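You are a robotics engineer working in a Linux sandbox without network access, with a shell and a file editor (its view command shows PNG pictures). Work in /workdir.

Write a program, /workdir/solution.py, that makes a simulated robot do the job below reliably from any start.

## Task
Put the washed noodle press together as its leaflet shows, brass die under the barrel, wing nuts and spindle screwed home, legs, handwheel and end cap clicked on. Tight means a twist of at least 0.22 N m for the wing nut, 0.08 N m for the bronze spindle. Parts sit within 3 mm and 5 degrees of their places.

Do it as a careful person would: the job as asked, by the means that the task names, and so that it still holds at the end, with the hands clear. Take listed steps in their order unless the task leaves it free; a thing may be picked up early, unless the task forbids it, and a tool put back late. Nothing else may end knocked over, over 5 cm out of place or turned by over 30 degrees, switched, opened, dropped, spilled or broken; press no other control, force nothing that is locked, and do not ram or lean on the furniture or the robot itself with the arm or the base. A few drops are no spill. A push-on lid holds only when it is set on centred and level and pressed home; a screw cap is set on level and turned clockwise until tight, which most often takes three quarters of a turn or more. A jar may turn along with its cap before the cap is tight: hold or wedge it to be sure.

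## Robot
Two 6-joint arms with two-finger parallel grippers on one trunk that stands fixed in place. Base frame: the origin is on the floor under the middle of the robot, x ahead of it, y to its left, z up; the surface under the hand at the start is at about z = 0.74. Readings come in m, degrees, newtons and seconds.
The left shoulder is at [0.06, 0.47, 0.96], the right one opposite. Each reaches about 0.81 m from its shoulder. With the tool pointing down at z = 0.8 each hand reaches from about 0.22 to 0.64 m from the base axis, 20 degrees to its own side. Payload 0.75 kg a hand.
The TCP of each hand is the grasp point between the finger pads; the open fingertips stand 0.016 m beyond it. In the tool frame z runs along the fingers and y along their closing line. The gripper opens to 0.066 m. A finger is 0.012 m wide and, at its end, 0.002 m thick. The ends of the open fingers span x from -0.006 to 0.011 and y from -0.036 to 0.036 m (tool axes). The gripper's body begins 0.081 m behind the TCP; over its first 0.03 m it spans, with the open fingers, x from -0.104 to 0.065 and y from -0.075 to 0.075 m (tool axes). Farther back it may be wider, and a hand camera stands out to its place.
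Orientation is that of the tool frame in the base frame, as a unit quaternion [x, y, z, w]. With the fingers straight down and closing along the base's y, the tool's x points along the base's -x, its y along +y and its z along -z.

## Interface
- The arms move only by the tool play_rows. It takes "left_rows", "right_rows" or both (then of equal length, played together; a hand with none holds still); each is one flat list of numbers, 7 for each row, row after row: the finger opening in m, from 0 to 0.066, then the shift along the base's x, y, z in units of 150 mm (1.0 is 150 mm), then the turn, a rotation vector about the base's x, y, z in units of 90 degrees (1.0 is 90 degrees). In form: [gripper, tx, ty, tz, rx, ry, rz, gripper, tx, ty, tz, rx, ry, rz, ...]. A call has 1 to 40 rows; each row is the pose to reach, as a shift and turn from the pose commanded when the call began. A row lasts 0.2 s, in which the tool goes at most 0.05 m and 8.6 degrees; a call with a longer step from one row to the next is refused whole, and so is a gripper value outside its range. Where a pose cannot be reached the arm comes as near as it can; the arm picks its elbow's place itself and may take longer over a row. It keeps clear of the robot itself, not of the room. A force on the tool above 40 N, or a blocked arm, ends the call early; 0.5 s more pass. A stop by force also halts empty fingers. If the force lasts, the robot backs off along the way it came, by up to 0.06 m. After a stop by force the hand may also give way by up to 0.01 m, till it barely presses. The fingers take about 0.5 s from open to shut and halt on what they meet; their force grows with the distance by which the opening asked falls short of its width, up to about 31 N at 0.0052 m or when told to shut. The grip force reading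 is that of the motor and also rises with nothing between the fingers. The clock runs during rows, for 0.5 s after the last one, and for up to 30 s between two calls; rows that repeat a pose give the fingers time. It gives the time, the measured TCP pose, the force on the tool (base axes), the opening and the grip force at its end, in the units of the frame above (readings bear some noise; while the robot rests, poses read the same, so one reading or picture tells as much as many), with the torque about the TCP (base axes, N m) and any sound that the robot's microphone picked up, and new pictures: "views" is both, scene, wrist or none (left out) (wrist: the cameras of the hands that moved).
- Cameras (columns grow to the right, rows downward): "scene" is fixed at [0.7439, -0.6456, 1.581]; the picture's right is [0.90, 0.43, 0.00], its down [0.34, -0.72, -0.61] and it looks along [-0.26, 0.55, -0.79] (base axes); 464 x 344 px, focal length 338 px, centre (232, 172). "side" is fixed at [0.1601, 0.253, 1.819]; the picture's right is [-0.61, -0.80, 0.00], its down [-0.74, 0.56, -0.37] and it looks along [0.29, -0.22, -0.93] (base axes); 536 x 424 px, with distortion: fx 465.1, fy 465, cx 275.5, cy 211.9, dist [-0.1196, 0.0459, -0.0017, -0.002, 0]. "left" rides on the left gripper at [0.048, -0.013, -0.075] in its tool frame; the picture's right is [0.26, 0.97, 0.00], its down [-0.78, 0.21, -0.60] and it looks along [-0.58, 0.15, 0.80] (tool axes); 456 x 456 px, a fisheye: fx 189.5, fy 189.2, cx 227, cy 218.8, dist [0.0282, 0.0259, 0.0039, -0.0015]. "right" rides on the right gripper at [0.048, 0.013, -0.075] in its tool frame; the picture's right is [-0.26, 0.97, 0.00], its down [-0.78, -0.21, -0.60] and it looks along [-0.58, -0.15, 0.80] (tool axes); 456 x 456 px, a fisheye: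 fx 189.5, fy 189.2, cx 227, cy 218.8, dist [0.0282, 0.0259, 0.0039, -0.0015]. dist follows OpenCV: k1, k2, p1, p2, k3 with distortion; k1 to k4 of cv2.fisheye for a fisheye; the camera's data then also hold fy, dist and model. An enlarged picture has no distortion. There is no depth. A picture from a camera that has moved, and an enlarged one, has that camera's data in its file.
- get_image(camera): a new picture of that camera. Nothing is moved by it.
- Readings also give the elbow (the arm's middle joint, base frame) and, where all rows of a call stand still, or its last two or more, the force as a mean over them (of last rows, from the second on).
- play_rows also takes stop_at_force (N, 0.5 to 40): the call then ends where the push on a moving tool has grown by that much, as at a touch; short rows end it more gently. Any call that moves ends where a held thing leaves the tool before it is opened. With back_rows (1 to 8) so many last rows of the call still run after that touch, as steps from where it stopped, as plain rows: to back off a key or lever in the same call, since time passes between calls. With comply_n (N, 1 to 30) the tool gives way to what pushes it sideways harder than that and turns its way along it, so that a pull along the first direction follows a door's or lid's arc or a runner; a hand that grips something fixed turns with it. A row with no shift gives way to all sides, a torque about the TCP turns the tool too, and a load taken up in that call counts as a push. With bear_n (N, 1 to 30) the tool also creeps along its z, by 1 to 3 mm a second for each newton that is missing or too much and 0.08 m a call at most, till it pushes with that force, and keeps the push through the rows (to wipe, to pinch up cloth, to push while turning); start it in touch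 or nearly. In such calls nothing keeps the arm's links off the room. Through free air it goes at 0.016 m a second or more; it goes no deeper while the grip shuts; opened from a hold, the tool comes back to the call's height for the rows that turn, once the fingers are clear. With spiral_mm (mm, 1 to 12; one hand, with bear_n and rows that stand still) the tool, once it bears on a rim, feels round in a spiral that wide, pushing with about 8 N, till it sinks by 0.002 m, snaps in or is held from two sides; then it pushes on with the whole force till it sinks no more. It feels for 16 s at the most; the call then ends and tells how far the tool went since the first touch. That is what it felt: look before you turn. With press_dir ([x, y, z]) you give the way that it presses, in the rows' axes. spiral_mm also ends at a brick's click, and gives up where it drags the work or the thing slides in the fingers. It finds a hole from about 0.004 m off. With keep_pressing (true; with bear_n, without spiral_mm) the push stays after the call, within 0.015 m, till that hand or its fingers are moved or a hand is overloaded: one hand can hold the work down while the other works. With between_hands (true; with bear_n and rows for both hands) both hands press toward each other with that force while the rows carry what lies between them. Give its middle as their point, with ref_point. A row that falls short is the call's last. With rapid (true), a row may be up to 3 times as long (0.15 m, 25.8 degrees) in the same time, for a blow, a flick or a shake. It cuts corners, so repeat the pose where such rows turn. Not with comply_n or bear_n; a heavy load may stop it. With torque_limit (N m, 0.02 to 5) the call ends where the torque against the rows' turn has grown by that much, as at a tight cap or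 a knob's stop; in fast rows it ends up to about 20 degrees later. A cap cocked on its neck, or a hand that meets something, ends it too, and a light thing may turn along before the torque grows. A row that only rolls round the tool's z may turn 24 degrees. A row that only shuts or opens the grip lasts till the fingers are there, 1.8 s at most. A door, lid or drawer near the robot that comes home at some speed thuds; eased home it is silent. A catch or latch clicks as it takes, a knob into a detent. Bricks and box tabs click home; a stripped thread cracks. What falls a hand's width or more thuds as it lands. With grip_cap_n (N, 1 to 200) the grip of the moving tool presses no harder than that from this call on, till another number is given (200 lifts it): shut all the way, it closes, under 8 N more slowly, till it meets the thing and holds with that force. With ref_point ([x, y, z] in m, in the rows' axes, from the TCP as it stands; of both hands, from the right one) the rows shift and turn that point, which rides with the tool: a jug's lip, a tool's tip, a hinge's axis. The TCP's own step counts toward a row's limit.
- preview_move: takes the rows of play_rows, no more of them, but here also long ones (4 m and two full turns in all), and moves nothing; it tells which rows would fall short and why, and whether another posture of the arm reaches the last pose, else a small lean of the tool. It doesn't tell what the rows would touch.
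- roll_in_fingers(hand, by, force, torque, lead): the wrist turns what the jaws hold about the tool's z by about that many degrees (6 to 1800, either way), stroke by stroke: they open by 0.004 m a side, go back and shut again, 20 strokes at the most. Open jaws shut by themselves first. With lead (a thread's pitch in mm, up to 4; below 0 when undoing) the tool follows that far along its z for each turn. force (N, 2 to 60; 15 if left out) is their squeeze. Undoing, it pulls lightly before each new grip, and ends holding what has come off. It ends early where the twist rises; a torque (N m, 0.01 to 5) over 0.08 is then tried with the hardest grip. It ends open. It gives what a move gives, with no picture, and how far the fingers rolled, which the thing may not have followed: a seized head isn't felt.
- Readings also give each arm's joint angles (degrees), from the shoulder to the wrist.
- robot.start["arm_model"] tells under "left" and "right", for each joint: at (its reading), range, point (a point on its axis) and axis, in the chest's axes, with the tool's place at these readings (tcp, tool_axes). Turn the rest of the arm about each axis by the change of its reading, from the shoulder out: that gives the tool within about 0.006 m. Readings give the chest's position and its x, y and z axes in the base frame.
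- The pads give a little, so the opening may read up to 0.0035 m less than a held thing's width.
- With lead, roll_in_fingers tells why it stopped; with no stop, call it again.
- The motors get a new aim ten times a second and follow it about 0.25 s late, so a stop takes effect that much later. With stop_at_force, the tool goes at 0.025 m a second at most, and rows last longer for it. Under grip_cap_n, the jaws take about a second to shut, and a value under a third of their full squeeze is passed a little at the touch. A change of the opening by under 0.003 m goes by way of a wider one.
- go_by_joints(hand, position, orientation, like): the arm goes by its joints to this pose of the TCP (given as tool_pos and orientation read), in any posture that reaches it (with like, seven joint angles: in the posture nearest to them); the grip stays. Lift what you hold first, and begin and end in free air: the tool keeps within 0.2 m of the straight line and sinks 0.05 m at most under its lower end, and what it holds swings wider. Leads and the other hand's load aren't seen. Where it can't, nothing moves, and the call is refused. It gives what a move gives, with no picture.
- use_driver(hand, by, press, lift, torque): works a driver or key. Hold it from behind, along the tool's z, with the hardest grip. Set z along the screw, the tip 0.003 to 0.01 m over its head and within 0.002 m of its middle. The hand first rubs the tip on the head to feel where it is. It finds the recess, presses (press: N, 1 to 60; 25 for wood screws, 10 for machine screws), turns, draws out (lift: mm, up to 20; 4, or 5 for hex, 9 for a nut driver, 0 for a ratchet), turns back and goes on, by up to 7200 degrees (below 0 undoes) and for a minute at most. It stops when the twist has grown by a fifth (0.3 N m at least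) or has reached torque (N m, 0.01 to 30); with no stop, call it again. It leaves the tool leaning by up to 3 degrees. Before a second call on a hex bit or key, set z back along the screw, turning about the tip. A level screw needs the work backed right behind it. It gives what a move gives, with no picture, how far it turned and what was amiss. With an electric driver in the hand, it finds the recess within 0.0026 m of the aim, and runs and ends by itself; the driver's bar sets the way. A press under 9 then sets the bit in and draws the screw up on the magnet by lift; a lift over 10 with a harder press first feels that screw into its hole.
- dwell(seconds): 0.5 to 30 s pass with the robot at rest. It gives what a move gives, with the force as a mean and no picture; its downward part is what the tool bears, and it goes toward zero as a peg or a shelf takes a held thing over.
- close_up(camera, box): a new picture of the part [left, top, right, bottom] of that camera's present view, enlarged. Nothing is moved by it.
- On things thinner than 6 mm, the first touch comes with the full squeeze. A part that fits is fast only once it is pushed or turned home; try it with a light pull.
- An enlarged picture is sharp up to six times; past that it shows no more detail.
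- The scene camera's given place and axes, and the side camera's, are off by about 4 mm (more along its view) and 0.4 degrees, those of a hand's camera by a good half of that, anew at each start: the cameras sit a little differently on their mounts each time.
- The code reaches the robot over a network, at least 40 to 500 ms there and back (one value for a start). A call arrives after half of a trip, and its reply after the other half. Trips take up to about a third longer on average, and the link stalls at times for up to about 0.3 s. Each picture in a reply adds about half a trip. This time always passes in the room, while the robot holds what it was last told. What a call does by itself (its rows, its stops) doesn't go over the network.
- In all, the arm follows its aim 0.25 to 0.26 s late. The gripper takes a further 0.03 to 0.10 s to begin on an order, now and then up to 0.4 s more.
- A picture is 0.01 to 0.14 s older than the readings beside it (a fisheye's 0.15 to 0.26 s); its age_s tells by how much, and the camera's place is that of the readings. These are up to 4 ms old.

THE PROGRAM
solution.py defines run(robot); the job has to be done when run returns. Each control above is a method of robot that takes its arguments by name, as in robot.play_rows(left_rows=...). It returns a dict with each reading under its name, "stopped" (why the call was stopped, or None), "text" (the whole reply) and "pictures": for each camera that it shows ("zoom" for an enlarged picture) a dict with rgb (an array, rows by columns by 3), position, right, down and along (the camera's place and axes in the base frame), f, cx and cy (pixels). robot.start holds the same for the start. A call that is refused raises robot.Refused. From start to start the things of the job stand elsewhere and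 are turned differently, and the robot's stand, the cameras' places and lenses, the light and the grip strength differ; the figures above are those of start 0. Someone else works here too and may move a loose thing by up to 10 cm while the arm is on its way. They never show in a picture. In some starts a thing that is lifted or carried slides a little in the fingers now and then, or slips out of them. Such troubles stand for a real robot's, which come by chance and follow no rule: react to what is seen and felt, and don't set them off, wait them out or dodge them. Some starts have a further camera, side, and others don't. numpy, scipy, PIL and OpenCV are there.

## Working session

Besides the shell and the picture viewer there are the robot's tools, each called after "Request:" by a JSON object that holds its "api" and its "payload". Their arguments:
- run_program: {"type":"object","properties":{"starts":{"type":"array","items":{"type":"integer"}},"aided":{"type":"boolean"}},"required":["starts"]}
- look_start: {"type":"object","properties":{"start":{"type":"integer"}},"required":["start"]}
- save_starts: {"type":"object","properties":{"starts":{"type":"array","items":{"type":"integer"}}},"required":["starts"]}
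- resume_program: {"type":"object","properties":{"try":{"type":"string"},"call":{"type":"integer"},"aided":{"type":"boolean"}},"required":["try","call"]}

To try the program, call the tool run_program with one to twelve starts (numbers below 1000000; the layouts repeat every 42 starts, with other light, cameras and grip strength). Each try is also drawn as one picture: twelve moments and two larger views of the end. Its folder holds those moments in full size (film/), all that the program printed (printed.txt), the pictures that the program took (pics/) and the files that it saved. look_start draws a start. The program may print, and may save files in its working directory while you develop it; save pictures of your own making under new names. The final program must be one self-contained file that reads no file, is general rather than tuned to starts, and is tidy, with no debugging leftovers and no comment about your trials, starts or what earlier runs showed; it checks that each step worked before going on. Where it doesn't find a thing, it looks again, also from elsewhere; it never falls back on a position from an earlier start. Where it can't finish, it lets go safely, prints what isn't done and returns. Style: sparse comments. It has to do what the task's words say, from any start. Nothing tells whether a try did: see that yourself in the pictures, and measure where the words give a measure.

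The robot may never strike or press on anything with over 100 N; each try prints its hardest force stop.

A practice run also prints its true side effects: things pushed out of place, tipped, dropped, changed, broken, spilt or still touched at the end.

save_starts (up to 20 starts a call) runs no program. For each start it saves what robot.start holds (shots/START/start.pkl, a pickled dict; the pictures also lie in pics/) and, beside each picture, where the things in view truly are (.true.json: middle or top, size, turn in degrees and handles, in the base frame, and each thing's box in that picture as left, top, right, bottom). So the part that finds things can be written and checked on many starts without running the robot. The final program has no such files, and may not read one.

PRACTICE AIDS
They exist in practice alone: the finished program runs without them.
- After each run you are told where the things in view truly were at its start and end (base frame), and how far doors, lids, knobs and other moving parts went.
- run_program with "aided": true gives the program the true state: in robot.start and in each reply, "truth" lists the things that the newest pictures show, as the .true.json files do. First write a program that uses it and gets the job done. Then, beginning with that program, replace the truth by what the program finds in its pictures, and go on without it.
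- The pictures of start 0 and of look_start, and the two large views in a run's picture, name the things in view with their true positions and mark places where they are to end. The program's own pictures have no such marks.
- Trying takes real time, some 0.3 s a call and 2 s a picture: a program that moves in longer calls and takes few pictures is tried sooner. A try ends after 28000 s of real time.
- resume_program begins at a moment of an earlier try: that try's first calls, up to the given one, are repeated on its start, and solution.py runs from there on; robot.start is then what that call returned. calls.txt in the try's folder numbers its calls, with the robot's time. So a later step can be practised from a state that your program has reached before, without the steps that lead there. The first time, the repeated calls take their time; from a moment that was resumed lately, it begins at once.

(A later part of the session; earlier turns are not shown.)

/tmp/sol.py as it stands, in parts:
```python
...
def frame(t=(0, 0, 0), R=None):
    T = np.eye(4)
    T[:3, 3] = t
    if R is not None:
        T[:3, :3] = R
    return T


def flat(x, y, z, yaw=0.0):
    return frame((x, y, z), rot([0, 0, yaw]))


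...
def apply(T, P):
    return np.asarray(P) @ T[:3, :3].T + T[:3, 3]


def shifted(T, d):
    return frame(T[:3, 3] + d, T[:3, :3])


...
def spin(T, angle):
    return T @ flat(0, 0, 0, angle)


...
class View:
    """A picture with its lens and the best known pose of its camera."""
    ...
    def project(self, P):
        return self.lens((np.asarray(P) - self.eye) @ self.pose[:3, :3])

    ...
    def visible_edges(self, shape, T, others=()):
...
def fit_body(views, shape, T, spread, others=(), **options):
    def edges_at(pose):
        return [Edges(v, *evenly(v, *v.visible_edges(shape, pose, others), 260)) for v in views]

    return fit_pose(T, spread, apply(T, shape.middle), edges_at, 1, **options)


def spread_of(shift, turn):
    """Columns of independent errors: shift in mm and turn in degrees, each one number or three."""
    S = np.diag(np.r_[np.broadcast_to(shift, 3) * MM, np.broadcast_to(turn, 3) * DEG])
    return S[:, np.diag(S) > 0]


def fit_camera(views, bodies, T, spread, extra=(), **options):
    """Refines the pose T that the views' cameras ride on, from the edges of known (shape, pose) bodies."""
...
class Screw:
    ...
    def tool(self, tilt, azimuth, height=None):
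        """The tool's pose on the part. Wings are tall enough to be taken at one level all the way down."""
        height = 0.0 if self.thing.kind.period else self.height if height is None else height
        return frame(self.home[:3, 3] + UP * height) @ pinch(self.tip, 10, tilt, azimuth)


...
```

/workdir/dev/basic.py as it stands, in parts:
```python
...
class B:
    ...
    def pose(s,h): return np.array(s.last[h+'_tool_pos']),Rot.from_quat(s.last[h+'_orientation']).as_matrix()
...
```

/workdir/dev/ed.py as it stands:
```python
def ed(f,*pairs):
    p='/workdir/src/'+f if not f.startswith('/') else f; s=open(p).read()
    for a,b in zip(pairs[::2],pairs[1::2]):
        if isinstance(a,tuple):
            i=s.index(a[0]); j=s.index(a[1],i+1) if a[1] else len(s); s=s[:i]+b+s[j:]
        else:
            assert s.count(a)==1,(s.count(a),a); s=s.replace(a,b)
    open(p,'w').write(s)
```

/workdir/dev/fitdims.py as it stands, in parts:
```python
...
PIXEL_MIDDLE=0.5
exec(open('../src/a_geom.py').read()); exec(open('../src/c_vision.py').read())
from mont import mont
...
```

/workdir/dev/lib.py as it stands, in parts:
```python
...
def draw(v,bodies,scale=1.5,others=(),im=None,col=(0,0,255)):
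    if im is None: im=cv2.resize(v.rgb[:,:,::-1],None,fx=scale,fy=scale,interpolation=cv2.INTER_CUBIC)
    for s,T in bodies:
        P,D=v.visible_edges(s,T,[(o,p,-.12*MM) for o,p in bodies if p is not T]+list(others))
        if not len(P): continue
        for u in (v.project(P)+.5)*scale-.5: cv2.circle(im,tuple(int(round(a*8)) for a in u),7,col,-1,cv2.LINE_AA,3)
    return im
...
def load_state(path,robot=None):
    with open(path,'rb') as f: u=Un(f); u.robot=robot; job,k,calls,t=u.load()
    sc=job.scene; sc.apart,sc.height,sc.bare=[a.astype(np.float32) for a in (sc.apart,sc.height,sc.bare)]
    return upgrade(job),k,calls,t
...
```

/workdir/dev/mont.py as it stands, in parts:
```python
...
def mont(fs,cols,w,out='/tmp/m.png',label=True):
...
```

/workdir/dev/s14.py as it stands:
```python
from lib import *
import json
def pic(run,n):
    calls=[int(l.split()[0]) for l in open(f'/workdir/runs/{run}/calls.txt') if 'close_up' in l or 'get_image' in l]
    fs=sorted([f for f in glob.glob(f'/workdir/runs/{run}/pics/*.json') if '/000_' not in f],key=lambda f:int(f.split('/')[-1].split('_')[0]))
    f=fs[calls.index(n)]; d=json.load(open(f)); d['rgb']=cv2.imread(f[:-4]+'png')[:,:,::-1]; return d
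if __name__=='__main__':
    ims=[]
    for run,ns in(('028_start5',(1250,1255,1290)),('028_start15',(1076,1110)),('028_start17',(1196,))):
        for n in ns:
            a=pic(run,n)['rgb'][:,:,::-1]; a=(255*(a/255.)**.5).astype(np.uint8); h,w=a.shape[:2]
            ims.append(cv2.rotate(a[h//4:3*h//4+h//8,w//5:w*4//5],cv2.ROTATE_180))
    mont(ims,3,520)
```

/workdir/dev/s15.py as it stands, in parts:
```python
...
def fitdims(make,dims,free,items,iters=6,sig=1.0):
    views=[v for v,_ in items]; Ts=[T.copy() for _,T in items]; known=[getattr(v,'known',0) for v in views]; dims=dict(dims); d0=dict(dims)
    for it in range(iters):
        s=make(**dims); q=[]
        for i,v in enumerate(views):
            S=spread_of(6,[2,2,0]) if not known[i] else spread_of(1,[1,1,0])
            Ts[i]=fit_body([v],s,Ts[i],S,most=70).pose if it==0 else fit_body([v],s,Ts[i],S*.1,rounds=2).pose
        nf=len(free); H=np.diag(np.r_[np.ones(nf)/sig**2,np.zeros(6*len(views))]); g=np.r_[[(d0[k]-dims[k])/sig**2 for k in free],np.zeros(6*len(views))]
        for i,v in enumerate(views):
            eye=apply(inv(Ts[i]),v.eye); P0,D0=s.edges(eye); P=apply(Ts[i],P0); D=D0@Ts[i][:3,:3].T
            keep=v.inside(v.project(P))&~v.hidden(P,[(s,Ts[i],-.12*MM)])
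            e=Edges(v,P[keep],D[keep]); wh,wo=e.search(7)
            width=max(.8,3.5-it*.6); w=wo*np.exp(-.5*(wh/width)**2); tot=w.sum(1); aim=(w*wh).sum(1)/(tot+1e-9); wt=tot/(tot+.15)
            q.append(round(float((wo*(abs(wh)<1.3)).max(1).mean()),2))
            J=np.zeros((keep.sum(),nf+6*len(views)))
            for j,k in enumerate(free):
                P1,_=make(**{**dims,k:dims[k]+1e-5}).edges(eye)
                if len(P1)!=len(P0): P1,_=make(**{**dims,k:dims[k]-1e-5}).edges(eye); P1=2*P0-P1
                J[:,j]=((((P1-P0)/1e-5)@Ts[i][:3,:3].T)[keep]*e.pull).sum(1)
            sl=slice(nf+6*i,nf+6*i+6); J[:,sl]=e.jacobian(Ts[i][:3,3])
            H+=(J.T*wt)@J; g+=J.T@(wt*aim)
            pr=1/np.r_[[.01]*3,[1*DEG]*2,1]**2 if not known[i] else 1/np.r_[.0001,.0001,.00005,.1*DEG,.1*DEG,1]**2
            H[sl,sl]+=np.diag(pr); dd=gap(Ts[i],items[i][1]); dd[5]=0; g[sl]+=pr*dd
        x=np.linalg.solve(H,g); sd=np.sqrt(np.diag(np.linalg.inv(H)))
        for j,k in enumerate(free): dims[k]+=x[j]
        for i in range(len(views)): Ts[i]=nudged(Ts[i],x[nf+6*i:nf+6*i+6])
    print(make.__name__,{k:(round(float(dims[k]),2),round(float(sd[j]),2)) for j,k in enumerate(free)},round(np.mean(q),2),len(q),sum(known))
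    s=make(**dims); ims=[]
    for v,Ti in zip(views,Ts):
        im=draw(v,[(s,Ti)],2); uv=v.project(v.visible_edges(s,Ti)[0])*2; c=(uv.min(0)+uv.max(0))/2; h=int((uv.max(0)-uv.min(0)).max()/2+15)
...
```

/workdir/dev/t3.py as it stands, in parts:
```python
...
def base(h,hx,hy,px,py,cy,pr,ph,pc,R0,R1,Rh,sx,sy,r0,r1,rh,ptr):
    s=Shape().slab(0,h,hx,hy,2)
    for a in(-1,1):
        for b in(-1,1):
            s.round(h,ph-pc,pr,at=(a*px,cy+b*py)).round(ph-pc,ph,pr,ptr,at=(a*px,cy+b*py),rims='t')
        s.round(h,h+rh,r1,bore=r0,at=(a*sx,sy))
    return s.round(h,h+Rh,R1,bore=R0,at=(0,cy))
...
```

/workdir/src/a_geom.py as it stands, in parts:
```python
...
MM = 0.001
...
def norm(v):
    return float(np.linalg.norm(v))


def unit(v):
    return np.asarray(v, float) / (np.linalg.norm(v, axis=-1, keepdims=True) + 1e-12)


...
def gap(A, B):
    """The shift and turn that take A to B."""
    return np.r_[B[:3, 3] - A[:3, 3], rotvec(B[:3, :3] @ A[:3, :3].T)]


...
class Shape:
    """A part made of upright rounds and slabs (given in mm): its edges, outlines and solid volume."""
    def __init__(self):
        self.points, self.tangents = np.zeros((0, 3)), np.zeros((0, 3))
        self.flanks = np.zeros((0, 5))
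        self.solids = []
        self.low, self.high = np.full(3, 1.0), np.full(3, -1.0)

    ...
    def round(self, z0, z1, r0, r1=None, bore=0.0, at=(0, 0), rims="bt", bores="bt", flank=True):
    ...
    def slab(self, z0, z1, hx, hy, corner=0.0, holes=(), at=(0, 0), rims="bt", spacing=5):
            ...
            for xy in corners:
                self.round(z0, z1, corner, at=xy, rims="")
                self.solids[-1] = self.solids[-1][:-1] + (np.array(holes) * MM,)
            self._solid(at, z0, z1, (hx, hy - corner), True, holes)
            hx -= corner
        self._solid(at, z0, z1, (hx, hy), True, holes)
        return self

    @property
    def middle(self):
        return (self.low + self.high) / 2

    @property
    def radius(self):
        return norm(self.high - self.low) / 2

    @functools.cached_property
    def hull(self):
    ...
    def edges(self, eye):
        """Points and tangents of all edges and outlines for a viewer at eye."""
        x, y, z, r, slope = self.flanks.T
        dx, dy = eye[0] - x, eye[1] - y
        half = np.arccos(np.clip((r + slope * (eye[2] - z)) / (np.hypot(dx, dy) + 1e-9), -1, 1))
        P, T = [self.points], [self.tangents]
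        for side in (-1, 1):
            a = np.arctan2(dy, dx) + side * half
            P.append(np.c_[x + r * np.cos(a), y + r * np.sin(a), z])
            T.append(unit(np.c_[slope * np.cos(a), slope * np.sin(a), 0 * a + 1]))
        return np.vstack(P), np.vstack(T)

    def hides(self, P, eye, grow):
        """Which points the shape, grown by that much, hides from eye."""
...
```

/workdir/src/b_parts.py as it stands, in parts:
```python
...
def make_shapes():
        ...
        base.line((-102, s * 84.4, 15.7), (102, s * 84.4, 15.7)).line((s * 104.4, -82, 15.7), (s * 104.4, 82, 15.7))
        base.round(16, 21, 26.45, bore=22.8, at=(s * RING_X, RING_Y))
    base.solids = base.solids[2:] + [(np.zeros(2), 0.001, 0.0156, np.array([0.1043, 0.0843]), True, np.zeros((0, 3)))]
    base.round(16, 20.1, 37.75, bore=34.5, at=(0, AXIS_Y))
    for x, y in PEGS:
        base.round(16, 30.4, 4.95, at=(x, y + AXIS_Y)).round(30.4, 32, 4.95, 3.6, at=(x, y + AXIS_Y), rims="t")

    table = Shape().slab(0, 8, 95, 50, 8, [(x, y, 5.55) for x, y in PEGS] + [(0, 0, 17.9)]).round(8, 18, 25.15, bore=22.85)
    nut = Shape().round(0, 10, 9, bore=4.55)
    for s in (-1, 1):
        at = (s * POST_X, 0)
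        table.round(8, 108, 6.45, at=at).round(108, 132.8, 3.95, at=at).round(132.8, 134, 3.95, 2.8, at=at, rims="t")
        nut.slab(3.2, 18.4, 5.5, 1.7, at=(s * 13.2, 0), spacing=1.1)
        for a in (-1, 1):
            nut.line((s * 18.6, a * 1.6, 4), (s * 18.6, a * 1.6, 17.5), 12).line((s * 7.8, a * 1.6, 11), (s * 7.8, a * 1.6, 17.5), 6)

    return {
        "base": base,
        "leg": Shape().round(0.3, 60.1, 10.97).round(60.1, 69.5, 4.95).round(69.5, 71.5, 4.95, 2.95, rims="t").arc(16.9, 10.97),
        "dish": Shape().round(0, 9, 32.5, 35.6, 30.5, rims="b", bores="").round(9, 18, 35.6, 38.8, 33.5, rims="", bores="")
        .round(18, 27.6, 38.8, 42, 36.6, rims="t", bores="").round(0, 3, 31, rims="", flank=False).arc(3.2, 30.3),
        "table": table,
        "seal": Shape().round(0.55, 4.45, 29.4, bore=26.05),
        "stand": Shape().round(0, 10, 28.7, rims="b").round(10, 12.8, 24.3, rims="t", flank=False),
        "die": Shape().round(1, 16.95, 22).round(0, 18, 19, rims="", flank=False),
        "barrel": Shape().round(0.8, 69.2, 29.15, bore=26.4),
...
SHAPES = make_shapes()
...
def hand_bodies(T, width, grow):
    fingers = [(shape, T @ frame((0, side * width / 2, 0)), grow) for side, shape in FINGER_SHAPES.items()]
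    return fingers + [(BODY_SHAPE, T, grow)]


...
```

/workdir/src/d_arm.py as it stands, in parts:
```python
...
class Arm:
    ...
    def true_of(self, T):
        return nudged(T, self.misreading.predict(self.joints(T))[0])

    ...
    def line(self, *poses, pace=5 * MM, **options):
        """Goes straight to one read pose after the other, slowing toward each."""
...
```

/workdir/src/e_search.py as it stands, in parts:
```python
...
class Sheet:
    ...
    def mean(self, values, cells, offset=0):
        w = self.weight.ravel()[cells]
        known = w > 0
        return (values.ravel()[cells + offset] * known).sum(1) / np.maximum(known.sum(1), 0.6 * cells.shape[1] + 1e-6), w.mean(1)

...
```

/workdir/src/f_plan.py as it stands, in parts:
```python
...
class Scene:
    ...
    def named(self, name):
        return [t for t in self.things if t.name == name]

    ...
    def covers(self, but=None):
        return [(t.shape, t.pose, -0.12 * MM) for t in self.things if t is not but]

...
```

```bash
cd /workdir/dev; cat > s23.py <<'EOF'
from s14 import *
def log(run): return [l.split() for l in open(f'/workdir/runs/{run}/log.txt') if l[0].isdigit()]
def mount_given(hand):
    m=frame([.048,-.013 if hand=='left' else .013,-.075],np.array([[.26,.97,0],[-.78,.21,-.6],[-.58,.15,.8]] if hand=='left' else [[-.26,.97,0],[-.78,-.21,-.6],[-.58,-.15,.8]]).T); m[:3,:3]=Rotation.from_matrix(m[:3,:3]).as_matrix(); return m
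def watched(run,step):
    job,_,c0,_=load_state(f'/workdir/runs/{run}/state_{step}.pkl'); after,_,c1,_=load_state(f'/workdir/runs/{run}/state_{step+1}.pkl')
    L=[w for w in log(run) if c0<int(w[0])<=c1]; hand=[w[3] for w in L if w[2]=='SWING'][-1]; arm=[a for a in after.arms if a.hand==hand][0]
    loc={int(w[0]) for w in L if w[2]=='locate'}; nut=[t for t in after.scene.named('wing nut') if t.fitted][-1]; out=[]
    W=[w for w in L if w[2]=='watch' and int(w[0]) in loc]
    for w in W[1:4]+W[4:][-1:]:
        n=int(w[0]); vs=[View(pic(run,n-1)),View(pic(run,n))]; tool=arm.true_of(vs[0].given@inv(mount_given(hand)))
        for v in vs: v.pose=tool@arm.mount; v.blockers=hand_bodies(tool,.054,1.5*MM)
        rest=[t for t in after.scene.things if t.fitted and t is not nut]
        f=fit_camera(vs,[t.body for t in rest],tool,spread_of(1.5,.5),[(nut.shape,nut.pose,6*MM)])
        yoke=after.scene.named('yoke')[0]; g=fit_body(vs[:1],yoke.shape,yoke.pose,spread_of([.6,.6,.3],0),[(nut.shape,nut.pose,6*MM)])
        v=vs[0]; v.pose=shifted(v.pose,(yoke.pose-g.pose)[:3,3]); v.known=2
        z=float(w[7].strip(']')); T=flat(*nut.pose[:2,3],nut.pose[2,3]*0+after.base.pose[2,3]+.198+z*MM,float(w[8])*DEG)
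        if f.quality>.5 and g.quality>.45: out.append((v,T))
    return out
if __name__=='__main__':
    items=[]
    for s in (4,6,7,8,9,10,14,16):
        for step in (12,13): items+=watched(f'034_start{s}',step)
    print(len(items)); pickle.dump([((v.rgb,{k:x for k,x in v.__dict__.items() if k not in('rgb','_slopes','blockers')},[(SNAME.get(id(b[0])),)+b[1:] for b in v.blockers]),T) for v,T in items],open('/tmp/nuts.pkl','wb'))
    ims=[]
    for v,T in items[::5]:
        c=v.project(apply(T,[0,0,.009])[None])[0]; h=int(v.project(apply(T,np.array([[0,0,.009]])+0)+v.pose[:3,0]*.024)[0,0]-c[0])
        a=cv2.getRectSubPix(v.rgb[:,:,::-1].copy(),(2*h,2*h),tuple(map(float,c))); ims.append(cv2.rotate((255*(a/255.)**.55).astype(np.uint8),cv2.ROTATE_180))
    mont(ims[:12],4,390)
EOF
python3 s23.py
```

```text
62
```

View /tmp/m.png

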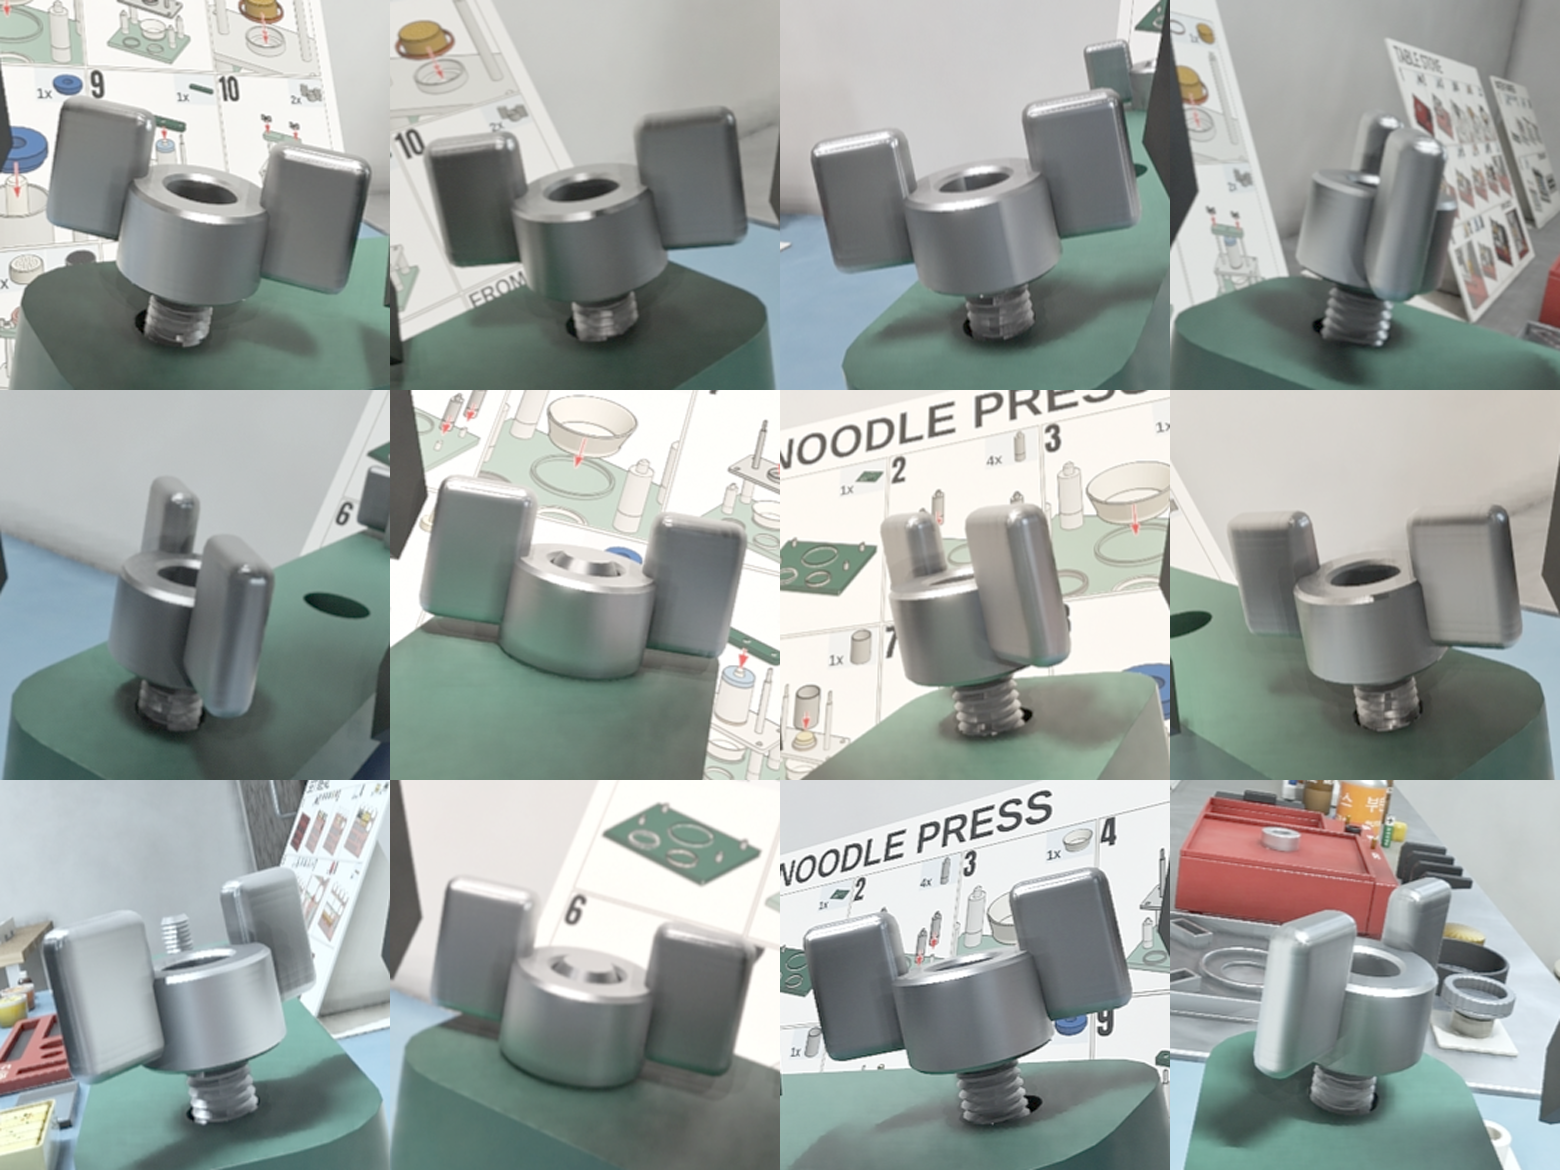

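```bash
cd /workdir; PYTHONPATH=dev python3 - <<'EOF'
from ed import ed
ed('a_geom.py',"        self.flanks = np.zeros((0, 5))\n","        self.flanks, self.rods = np.zeros((0, 5)), np.zeros((0, 10))\n",
"    @property\n    def middle(self):",'''    def paddle(self, x0, x1, z0, z1, r):
        """An upright plate along x with rounded edges."""
        corners = np.array([(x0 + r, 0, z0 + r), (x1 - r, 0, z0 + r), (x1 - r, 0, z1 - r), (x0 + r, 0, z1 - r)])
        for a, b in zip(corners, np.roll(corners, -1, 0)):
            along = unit(b - a)
            rows = [[*(a + u * (b - a)) * MM, *along, along[2], 0, -along[0], r * MM] for u in np.linspace(0, 1, 10)]
            self.rods = np.vstack([self.rods, rows])
        return self.slab(z0 + 0.3 * r, z1 - 0.3 * r, (x1 - x0) / 2 - 0.3 * r, 0.7 * r, at=((x0 + x1) / 2, 0), rims="")

    @property
    def middle(self):''',
"""        P, T = [self.points], [self.tangents]
        for side in (-1, 1):
""","""        P, T = [self.points], [self.tangents]
        centre, along, out, thickness = np.split(self.rods, [3, 6, 9], 1)
        across = unit(np.cross(along, eye - centre))
        for side in (-1, 1):
            outer = side * (across * out).sum(1) > -0.25
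            P.append((centre + side * thickness * across)[outer])
            T.append(along[outer])
""")
EOF
grep -n "def unit" -A3 src/a_geom.py; cd dev; sed -i 's/else 1\/np.r_\[.0001,.0001,.00005,.1\*DEG,.1\*DEG,1\]\*\*2/else 1\/np.r_[.0001,.0001,.00005,.1*DEG,.1*DEG,1]**2 if known[i]==1 else 1\/np.r_[.0004,.0004,.002,.3*DEG,.3*DEG,1]**2/' s15.py
sed -i 's/S=spread_of(6,\[2,2,0\]) if not known\[i\] else spread_of(1,\[1,1,0\])/S=spread_of(6,[2,2,0]) if not known[i] else spread_of(1,[1,1,0]) if known[i]==1 else spread_of([.5,.5,1.5],[.3,.3,5])/' s15.py
cat > s24.py <<'EOF'
from s15 import *
def unpack(p):
    (rgb,d,bl),T=p; v=View.__new__(View); v.__dict__.update(d); v.rgb=rgb; v._slopes=None; v.blockers=[(ALLSH[b[0]],)+b[1:] for b in bl]; return v,T
items=[unpack(p) for p in pickle.load(open('/tmp/nuts.pkl','rb'))]
def nut(r,zb,zs,rt,b,x0,x1,z0,z1,w):
    return Shape().round(zb,zs,r,bore=b,bores='').round(zs,10,r,rt,bore=b,rims='t',bores='t',flank=False).round(0,zb,rt,rims='',flank=False).paddle(x0,x1,z0,z1,w).paddle(-x1,-x0,z0,z1,w)
d=dict(r=9,zb=.7,zs=9.3,rt=8.3,b=4.4,x0=7.5,x1=19,z0=3,z1=18.5,w=2.)
if __name__=='__main__':
    d,ims=fitdims(nut,d,list(d),items,iters=6)
    mont([cv2.rotate(i,cv2.ROTATE_180) for i in ims[::8]],4,390)
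    for name,s in(('old',SHAPES['nut']),('new',nut(**d))):
        R=[]
        for v,T in items:
            f=fit_body([v],s,T,spread_of([.3,.3,1.5],[0,0,5])); g=fit_body([v],s,f.pose,spread_of(3,[3,3,3])); ray=unit(T[:3,3]-v.eye); e=gap(f.pose,g.pose)
            R.append([g.quality,(g.pose-T)[:2,3]@ray[:2]/norm(ray[:2])**2/MM])
        print(name,np.mean(R,0),np.std(R,0))
EOF
grep -n "_slopes" ../src/c_vision.py | head; python3 s24.py
```

```text
34:def unit(v):
35-    return np.asarray(v, float) / (np.linalg.norm(v, axis=-1, keepdims=True) + 1e-12)
36-
37-
16:        self._slopes = None
50:        if self._slopes is None:
52:            self._slopes = [cv2.Sobel(image, cv2.CV_32F, 1 - k, k, ksize=3, scale=1 / 8) for k in (0, 1)]
53:        return self._slopes
nut {'r': (8.96, 0.01), 'zb': (-0.21, 0.01), 'zs': (9.91, 0.01), 'rt': (8.61, 0.02), 'b': (4.52, 0.01), 'x0': (6.97, 0.02), 'x1': (19.2, 0.02), 'z0': (2.18, 0.01), 'z1': (18.32, 0.01), 'w': (2.29, 0.01)} 0.52 62 124
old [ 0.51 -0.5 ] [0.05 1.87]
new [ 0.6  -1.16] [0.06 1.52]
```

View /tmp/m.png

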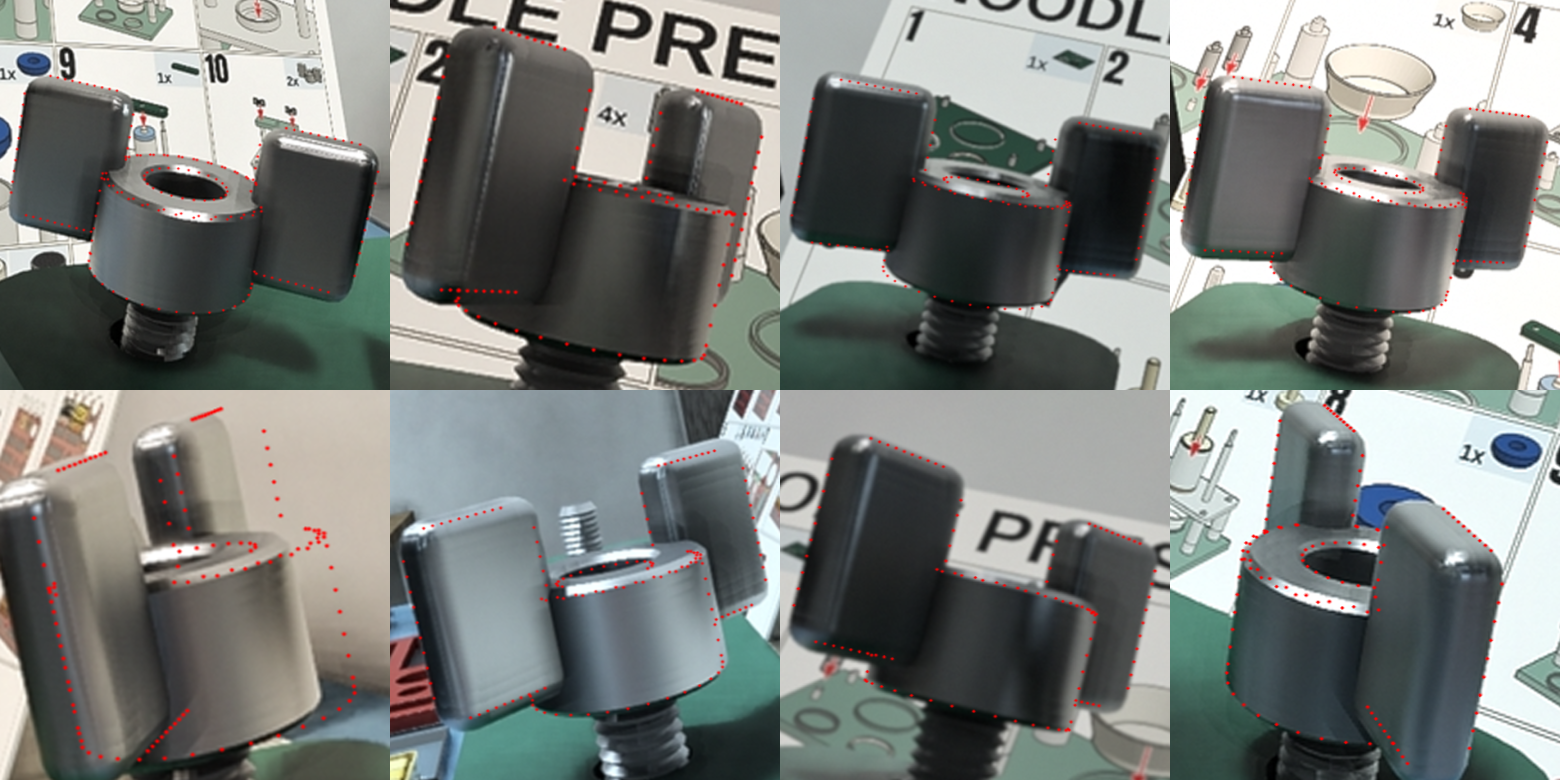

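```bash
cd /workdir; PYTHONPATH=dev python3 - <<'EOF'
from ed import ed
ed('a_geom.py',"np.zeros((0, 10))","np.zeros((0, 11))",
"def paddle(self, x0, x1, z0, z1, r):","def paddle(self, x0, x1, z0, z1, hy, r):",
"along[2], 0, -along[0], r * MM]","along[2], 0, -along[0], r * MM, (hy - r) * MM]",
"(x1 - x0) / 2 - 0.3 * r, 0.7 * r,","(x1 - x0) / 2 - 0.3 * r, hy - 0.3 * r,",
"centre, along, out, thickness = np.split(self.rods, [3, 6, 9], 1)","centre, along, out, rounding, spacing = np.split(self.rods, [3, 6, 9, 10], 1)",
"P.append((centre + side * thickness * across)[outer])","P.append((centre + side * (rounding * across + spacing * np.sign(across) * [0, 1, 0]))[outer])",
"> -0.25","> -0.15")
EOF
cd dev; cat > s25.py <<'EOF'
from s24 import *
def nut(r,zb,zs,rt,b,x0,x1,z0,z1,w,q):
    return Shape().round(zb,zs,r,bore=b,bores='').round(zs,10,r,rt,bore=b,rims='t',bores='t',flank=False).round(0,zb,rt,rims='',flank=False).paddle(x0,x1,z0,z1,w,q).paddle(-x1,-x0,z0,z1,w,q)
d=dict(r=9,zb=.6,zs=9.4,rt=8.4,b=4.5,x0=7,x1=19,z0=2,z1=19,w=2.25,q=1.5)
if __name__=='__main__':
    it=items[::2]
    def refit(d,Ts,S): 
        s=nut(**d); return [fit_body([v],s,T,S) for (v,_),T in zip(it,Ts)]
    F=refit(d,[T for _,T in it],spread_of([2,2,2],[1,1,5])); Ts=[f.pose for f in F]; print(np.mean([f.quality for f in F]))
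    def score(d):
        s=nut(**d); return np.mean([fit_body([v],s,T,spread_of(.3,.3),rounds=1).quality for (v,_),T in zip(it,Ts)])
    for step in(.4,.2,.1):
        for k in list(d)[1:]:
            vals=d[k]+step*np.arange(-2,3); 
            if k=='zb': vals=vals[vals>.05]
            if k=='zs': vals=vals[vals<9.95]
            sc=[score({**d,k:x}) for x in vals]; d[k]=round(float(vals[np.argmax(sc)]),2)
        F=refit(d,Ts,spread_of(1.5,[1,1,2])); Ts=[f.pose for f in F]; print(d,np.mean([f.quality for f in F]),flush=True)
    s=nut(**d); ims=[]; R=[]
    for (v,T0),Ti in zip(it,Ts):
        ray=unit(T0[:3,3]-v.eye); R.append((Ti-T0)[:2,3]@ray[:2]/norm(ray[:2])**2/MM)
        im=draw(v,[(s,Ti)],2); uv=v.project(v.visible_edges(s,Ti)[0])*2; c=(uv.min(0)+uv.max(0))/2; h=int((uv.max(0)-uv.min(0)).max()/2+15)
        ims.append(cv2.rotate(cv2.getRectSubPix(im,(2*h,2*h),tuple(float(a) for a in c)),cv2.ROTATE_180))
    print(np.round(R,1),np.median(R)); mont(ims[::4],4,390)
EOF
python3 s25.py
```

```text
0.5749067712214685
{'r': 9, 'zb': 0.2, 'zs': 9.4, 'rt': 8.4, 'b': 4.9, 'x0': 7.0, 'x1': 19.0, 'z0': 2.0, 'z1': 19.0, 'w': 2.25, 'q': 1.5} 0.5926220465090967
{'r': 9, 'zb': 0.4, 'zs': 9.4, 'rt': 8.4, 'b': 4.9, 'x0': 7.0, 'x1': 19.0, 'z0': 2.0, 'z1': 18.8, 'w': 2.25, 'q': 1.5} 0.6014126404639213
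{'r': 9, 'zb': 0.3, 'zs': 9.4, 'rt': 8.4, 'b': 4.9, 'x0': 7.1, 'x1': 18.9, 'z0': 2.0, 'z1': 18.8, 'w': 2.25, 'q': 1.5} 0.6039731983215578
[-0.7 -0.8  0.5 -1.5 -0.6 -1.3 -0.4 -1.2 -0.5 -0.1 -0.6 -1.3  0.7 -2.3 -1.  -2.1 -3.6 -0.8 -1.1 -1.1 -2.9 -0.3 -1.2  5.2 -1.5 -1.3  0.4  0.7 -0.7 -2.  -2.9] -0.9615224221826262
```

View /tmp/m.png

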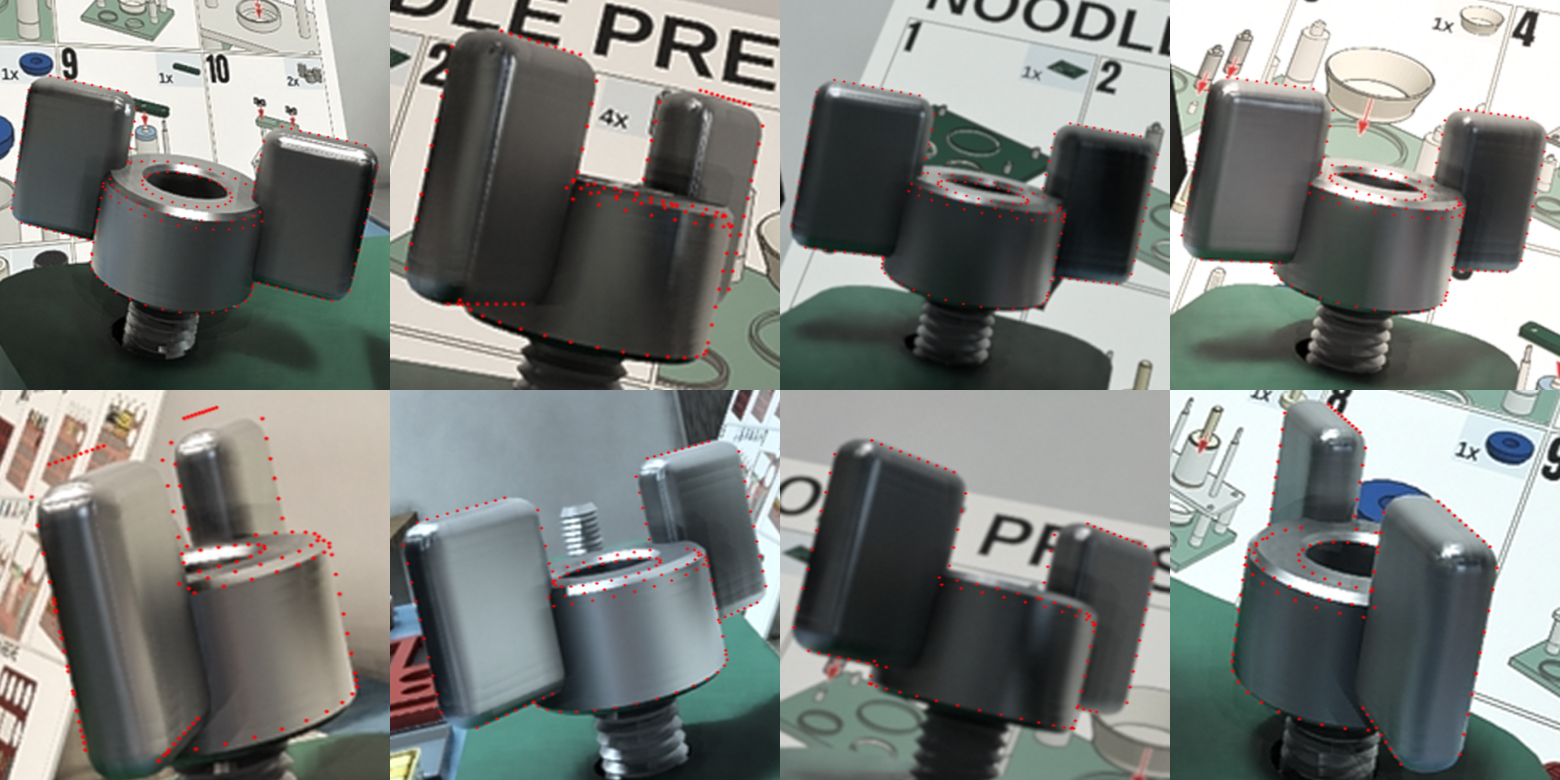

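```bash
cd /workdir/dev; sed -i 's/def nut(r,zb,zs,rt,b,x0,x1,z0,z1,w,q):/def nut(r,zb,zs,zt,rt,b,x0,x1,z0,z1,w,q):/; s/round(zs,10,r,rt/round(zs,zt,r,rt/; s/^d=dict.*/d=dict(r=9,zb=.8,zs=10.4,zt=11.1,rt=8.3,b=4.5,x0=7.05,x1=18.95,z0=2.5,z1=19.4,w=2.25,q=1.5)/; s/if k==.zs.: vals=.*/if k=="zs": vals=vals[vals<d["zt"]-.05]\n            if k=="zt": vals=vals[vals>d["zs"]+.05]/; s/for step in(.4,.2,.1)/for step in(.2,.15,.07)/; s/\[T for _,T in it\],spread_of/[shifted(T,-.5*MM*UP) for _,T in it],spread_of/' s25.py; python3 s25.py
```

```text
0.6653844156572896
{'r': 9, 'zb': 0.8, 'zs': 10.6, 'zt': 11.1, 'rt': 8.3, 'b': 4.5, 'x0': 7.05, 'x1': 18.95, 'z0': 2.5, 'z1': 19.4, 'w': 2.25, 'q': 1.5} 0.6686204152722512
{'r': 9, 'zb': 0.8, 'zs': 10.6, 'zt': 11.1, 'rt': 8.3, 'b': 4.35, 'x0': 7.05, 'x1': 18.95, 'z0': 2.5, 'z1': 19.4, 'w': 2.25, 'q': 1.5} 0.6720862926975373
{'r': 9, 'zb': 0.8, 'zs': 10.53, 'zt': 11.1, 'rt': 8.3, 'b': 4.35, 'x0': 7.05, 'x1': 19.02, 'z0': 2.57, 'z1': 19.4, 'w': 2.25, 'q': 1.5} 0.6741832667781461
[-0.6 -0.8 -0.8 -1.2 -1.  -1.3 -0.2  1.  -0.5 -0.1  1.3 -1.5  1.  -0.9 -0.4 -1.8 -2.2 -0.6 -0.9 -1.6 -2.7 -0.1 -1.  -0.6 -1.4 -1.   0.9  0.9  0.3 -1.1 -2.3] -0.8260598375039764
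```

View /tmp/m.png

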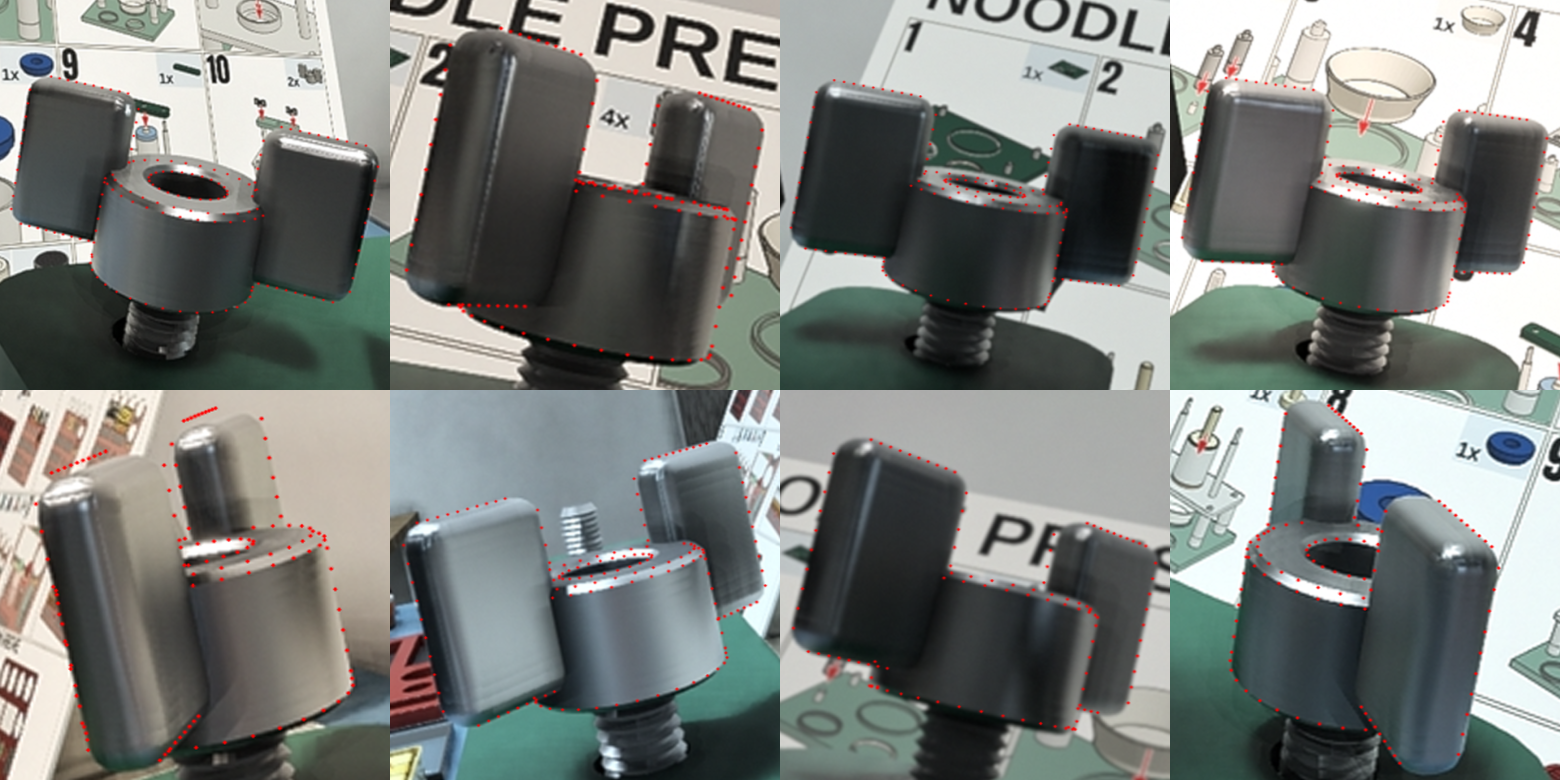

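```bash
cd /workdir; PYTHONPATH=dev python3 - <<'EOF'
from ed import ed
ed('b_parts.py',"    nut = Shape().round(0, 10, 9, bore=4.55)\n","    nut = Shape().round(0.65, 10.4, 9, bore=4.35, bores=\"\").round(10.4, 11, 9, 8.35, 4.35, rims=\"t\", bores=\"t\", flank=False)\n    nut.round(0, 0.65, 8.35, rims=\"\", flank=False).paddle(7.05, 19, 2.4, 19.25, 2.25, 1.5).paddle(-19, -7.05, 2.4, 19.25, 2.25, 1.5)\n",
("        nut.slab(3.2","\n    return {"),"")
EOF
sed -n 14,23p src/b_parts.py; cd dev; cat > s26.py <<'EOF'
from s23 import *
old=Shape().round(0,10,9,bore=4.55)
for s in(-1,1):
    old.slab(3.2,18.4,5.5,1.7,at=(s*13.2,0),spacing=1.1)
    for a in(-1,1): old.line((s*18.6,a*1.6,4),(s*18.6,a*1.6,17.5),12).line((s*7.8,a*1.6,11),(s*7.8,a*1.6,17.5),6)
ims=[]
for s in (2,4,6,7,8,9,10,13,14,16,18):
  run=f'034_start{s}'
  for step in(12,13):
    if not os.path.exists(f'/workdir/runs/{run}/state_{step}.pkl'): continue
    job,_,c0,_=load_state(f'/workdir/runs/{run}/state_{step}.pkl'); nx=f'/workdir/runs/{run}/state_{step+1}.pkl'; c1=load_state(nx)[2] if os.path.exists(nx) else 9999
    for w in log(run):
        n=int(w[0])
        if not c0<=n<=c1: continue
        if w[2]=='PLAN': hand=w[5]; arm=[a for a in job.arms if a.hand==hand][0]
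        if w[2]=='width': wd=float(w[3])*MM
        if w[2]!='seen': continue
        vs=[View(pic(run,n-1)),View(pic(run,n))]; tool=arm.true_of(vs[0].given@inv(mount_given(hand))); seat=job.todo[0]
        for v in vs: v.pose=tool@arm.mount; v.blockers=hand_bodies(tool,wd+2*MM,1.5*MM)
        rest=[t for t in job.scene.things if t.fitted]; blob=[(SHAPES['stand'],seat.pose,0)]
        f=fit_camera(vs,[t.body for t in rest],tool,spread_of(2,.5),blob); tb=job.scene.named('table')[0]
        g=fit_body(vs[:1],tb.shape,tb.pose,spread_of([.6,.6,.3],0),job.scene.covers(tb)+blob); v=vs[0]; d=(tb.pose-g.pose)[:3,3]; v.pose=shifted(v.pose,d); v.blockers=[(a,shifted(b,d),c) for a,b,c in v.blockers]
        seen=np.array([float(x.strip('[]')) for x in w[4:7]]); T0=shifted(seat.pose,seen*MM); out=''
        for sh in(old,SHAPES['nut']):
            F=[fit_body([v],sh,spin(T0,a),spread_of(1,[1.5,1.5,5]),job.scene.covers(),most=50) for a in np.arange(0,np.pi,10*DEG)]; f=max(F,key=lambda f:f.quality*np.sqrt(f.count))
            for k in range(3): f=fit_body([v],sh,f.pose,spread_of(1.5,2),job.scene.covers(),most=50)
            out+=f'  q{f.quality:.2f} n{f.count} {(f.pose-seat.pose)[:3,3]/MM}'
        print(s,n,f'w{wd/MM:.0f}',seen,out)
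EOF
python3 s26.py
```

```text
    table = Shape().slab(0, 8, 95, 50, 8, [(x, y, 5.55) for x, y in PEGS] + [(0, 0, 17.9)]).round(8, 18, 25.15, bore=22.85)
    nut = Shape().round(0.65, 10.4, 9, bore=4.35, bores="").round(10.4, 11, 9, 8.35, 4.35, rims="t", bores="t", flank=False)
    nut.round(0, 0.65, 8.35, rims="", flank=False).paddle(7.05, 19, 2.4, 19.25, 2.25, 1.5).paddle(-19, -7.05, 2.4, 19.25, 2.25, 1.5)
    for s in (-1, 1):
        at = (s * POST_X, 0)
        table.round(8, 108, 6.45, at=at).round(108, 132.8, 3.95, at=at).round(132.8, 134, 3.95, 2.8, at=at, rims="t")

    return {
        "base": base,
2 513 w16 [-1.4 -2.2  4. ]   q0.59 n95 [-1.78 -2.35  4.14]  q0.74 n63 [ 0.11 -0.48  0.36]
2 533 w16 [-1.7 -2.5  4.2]   q0.61 n96 [-2.05 -2.38  4.4 ]  q0.67 n65 [-0.43 -0.86  1.14]
4 508 w17 [0.7 0.4 0.3]   q0.46 n110 [0.74 0.55 0.43]  q0.59 n85 [-1.06 -0.57  0.44]
4 716 w17 [ 0.   0.1 -0.2]   q0.51 n120 [ 0.55  0.23 -0.55]  q0.73 n85 [-0.91 -0.52  0.11]Traceback (most recent call last):
  File "/workdir/dev/s26.py", line 15, in <module>
    if w[2]=='PLAN': hand=w[5]; arm=[a for a in job.arms if a.hand==hand][0]
                                    ~~~~~~~~~~~~~~~~~~~~~~~~~~~~~~~~~~~~~^^^
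IndexError: list index out of range
```

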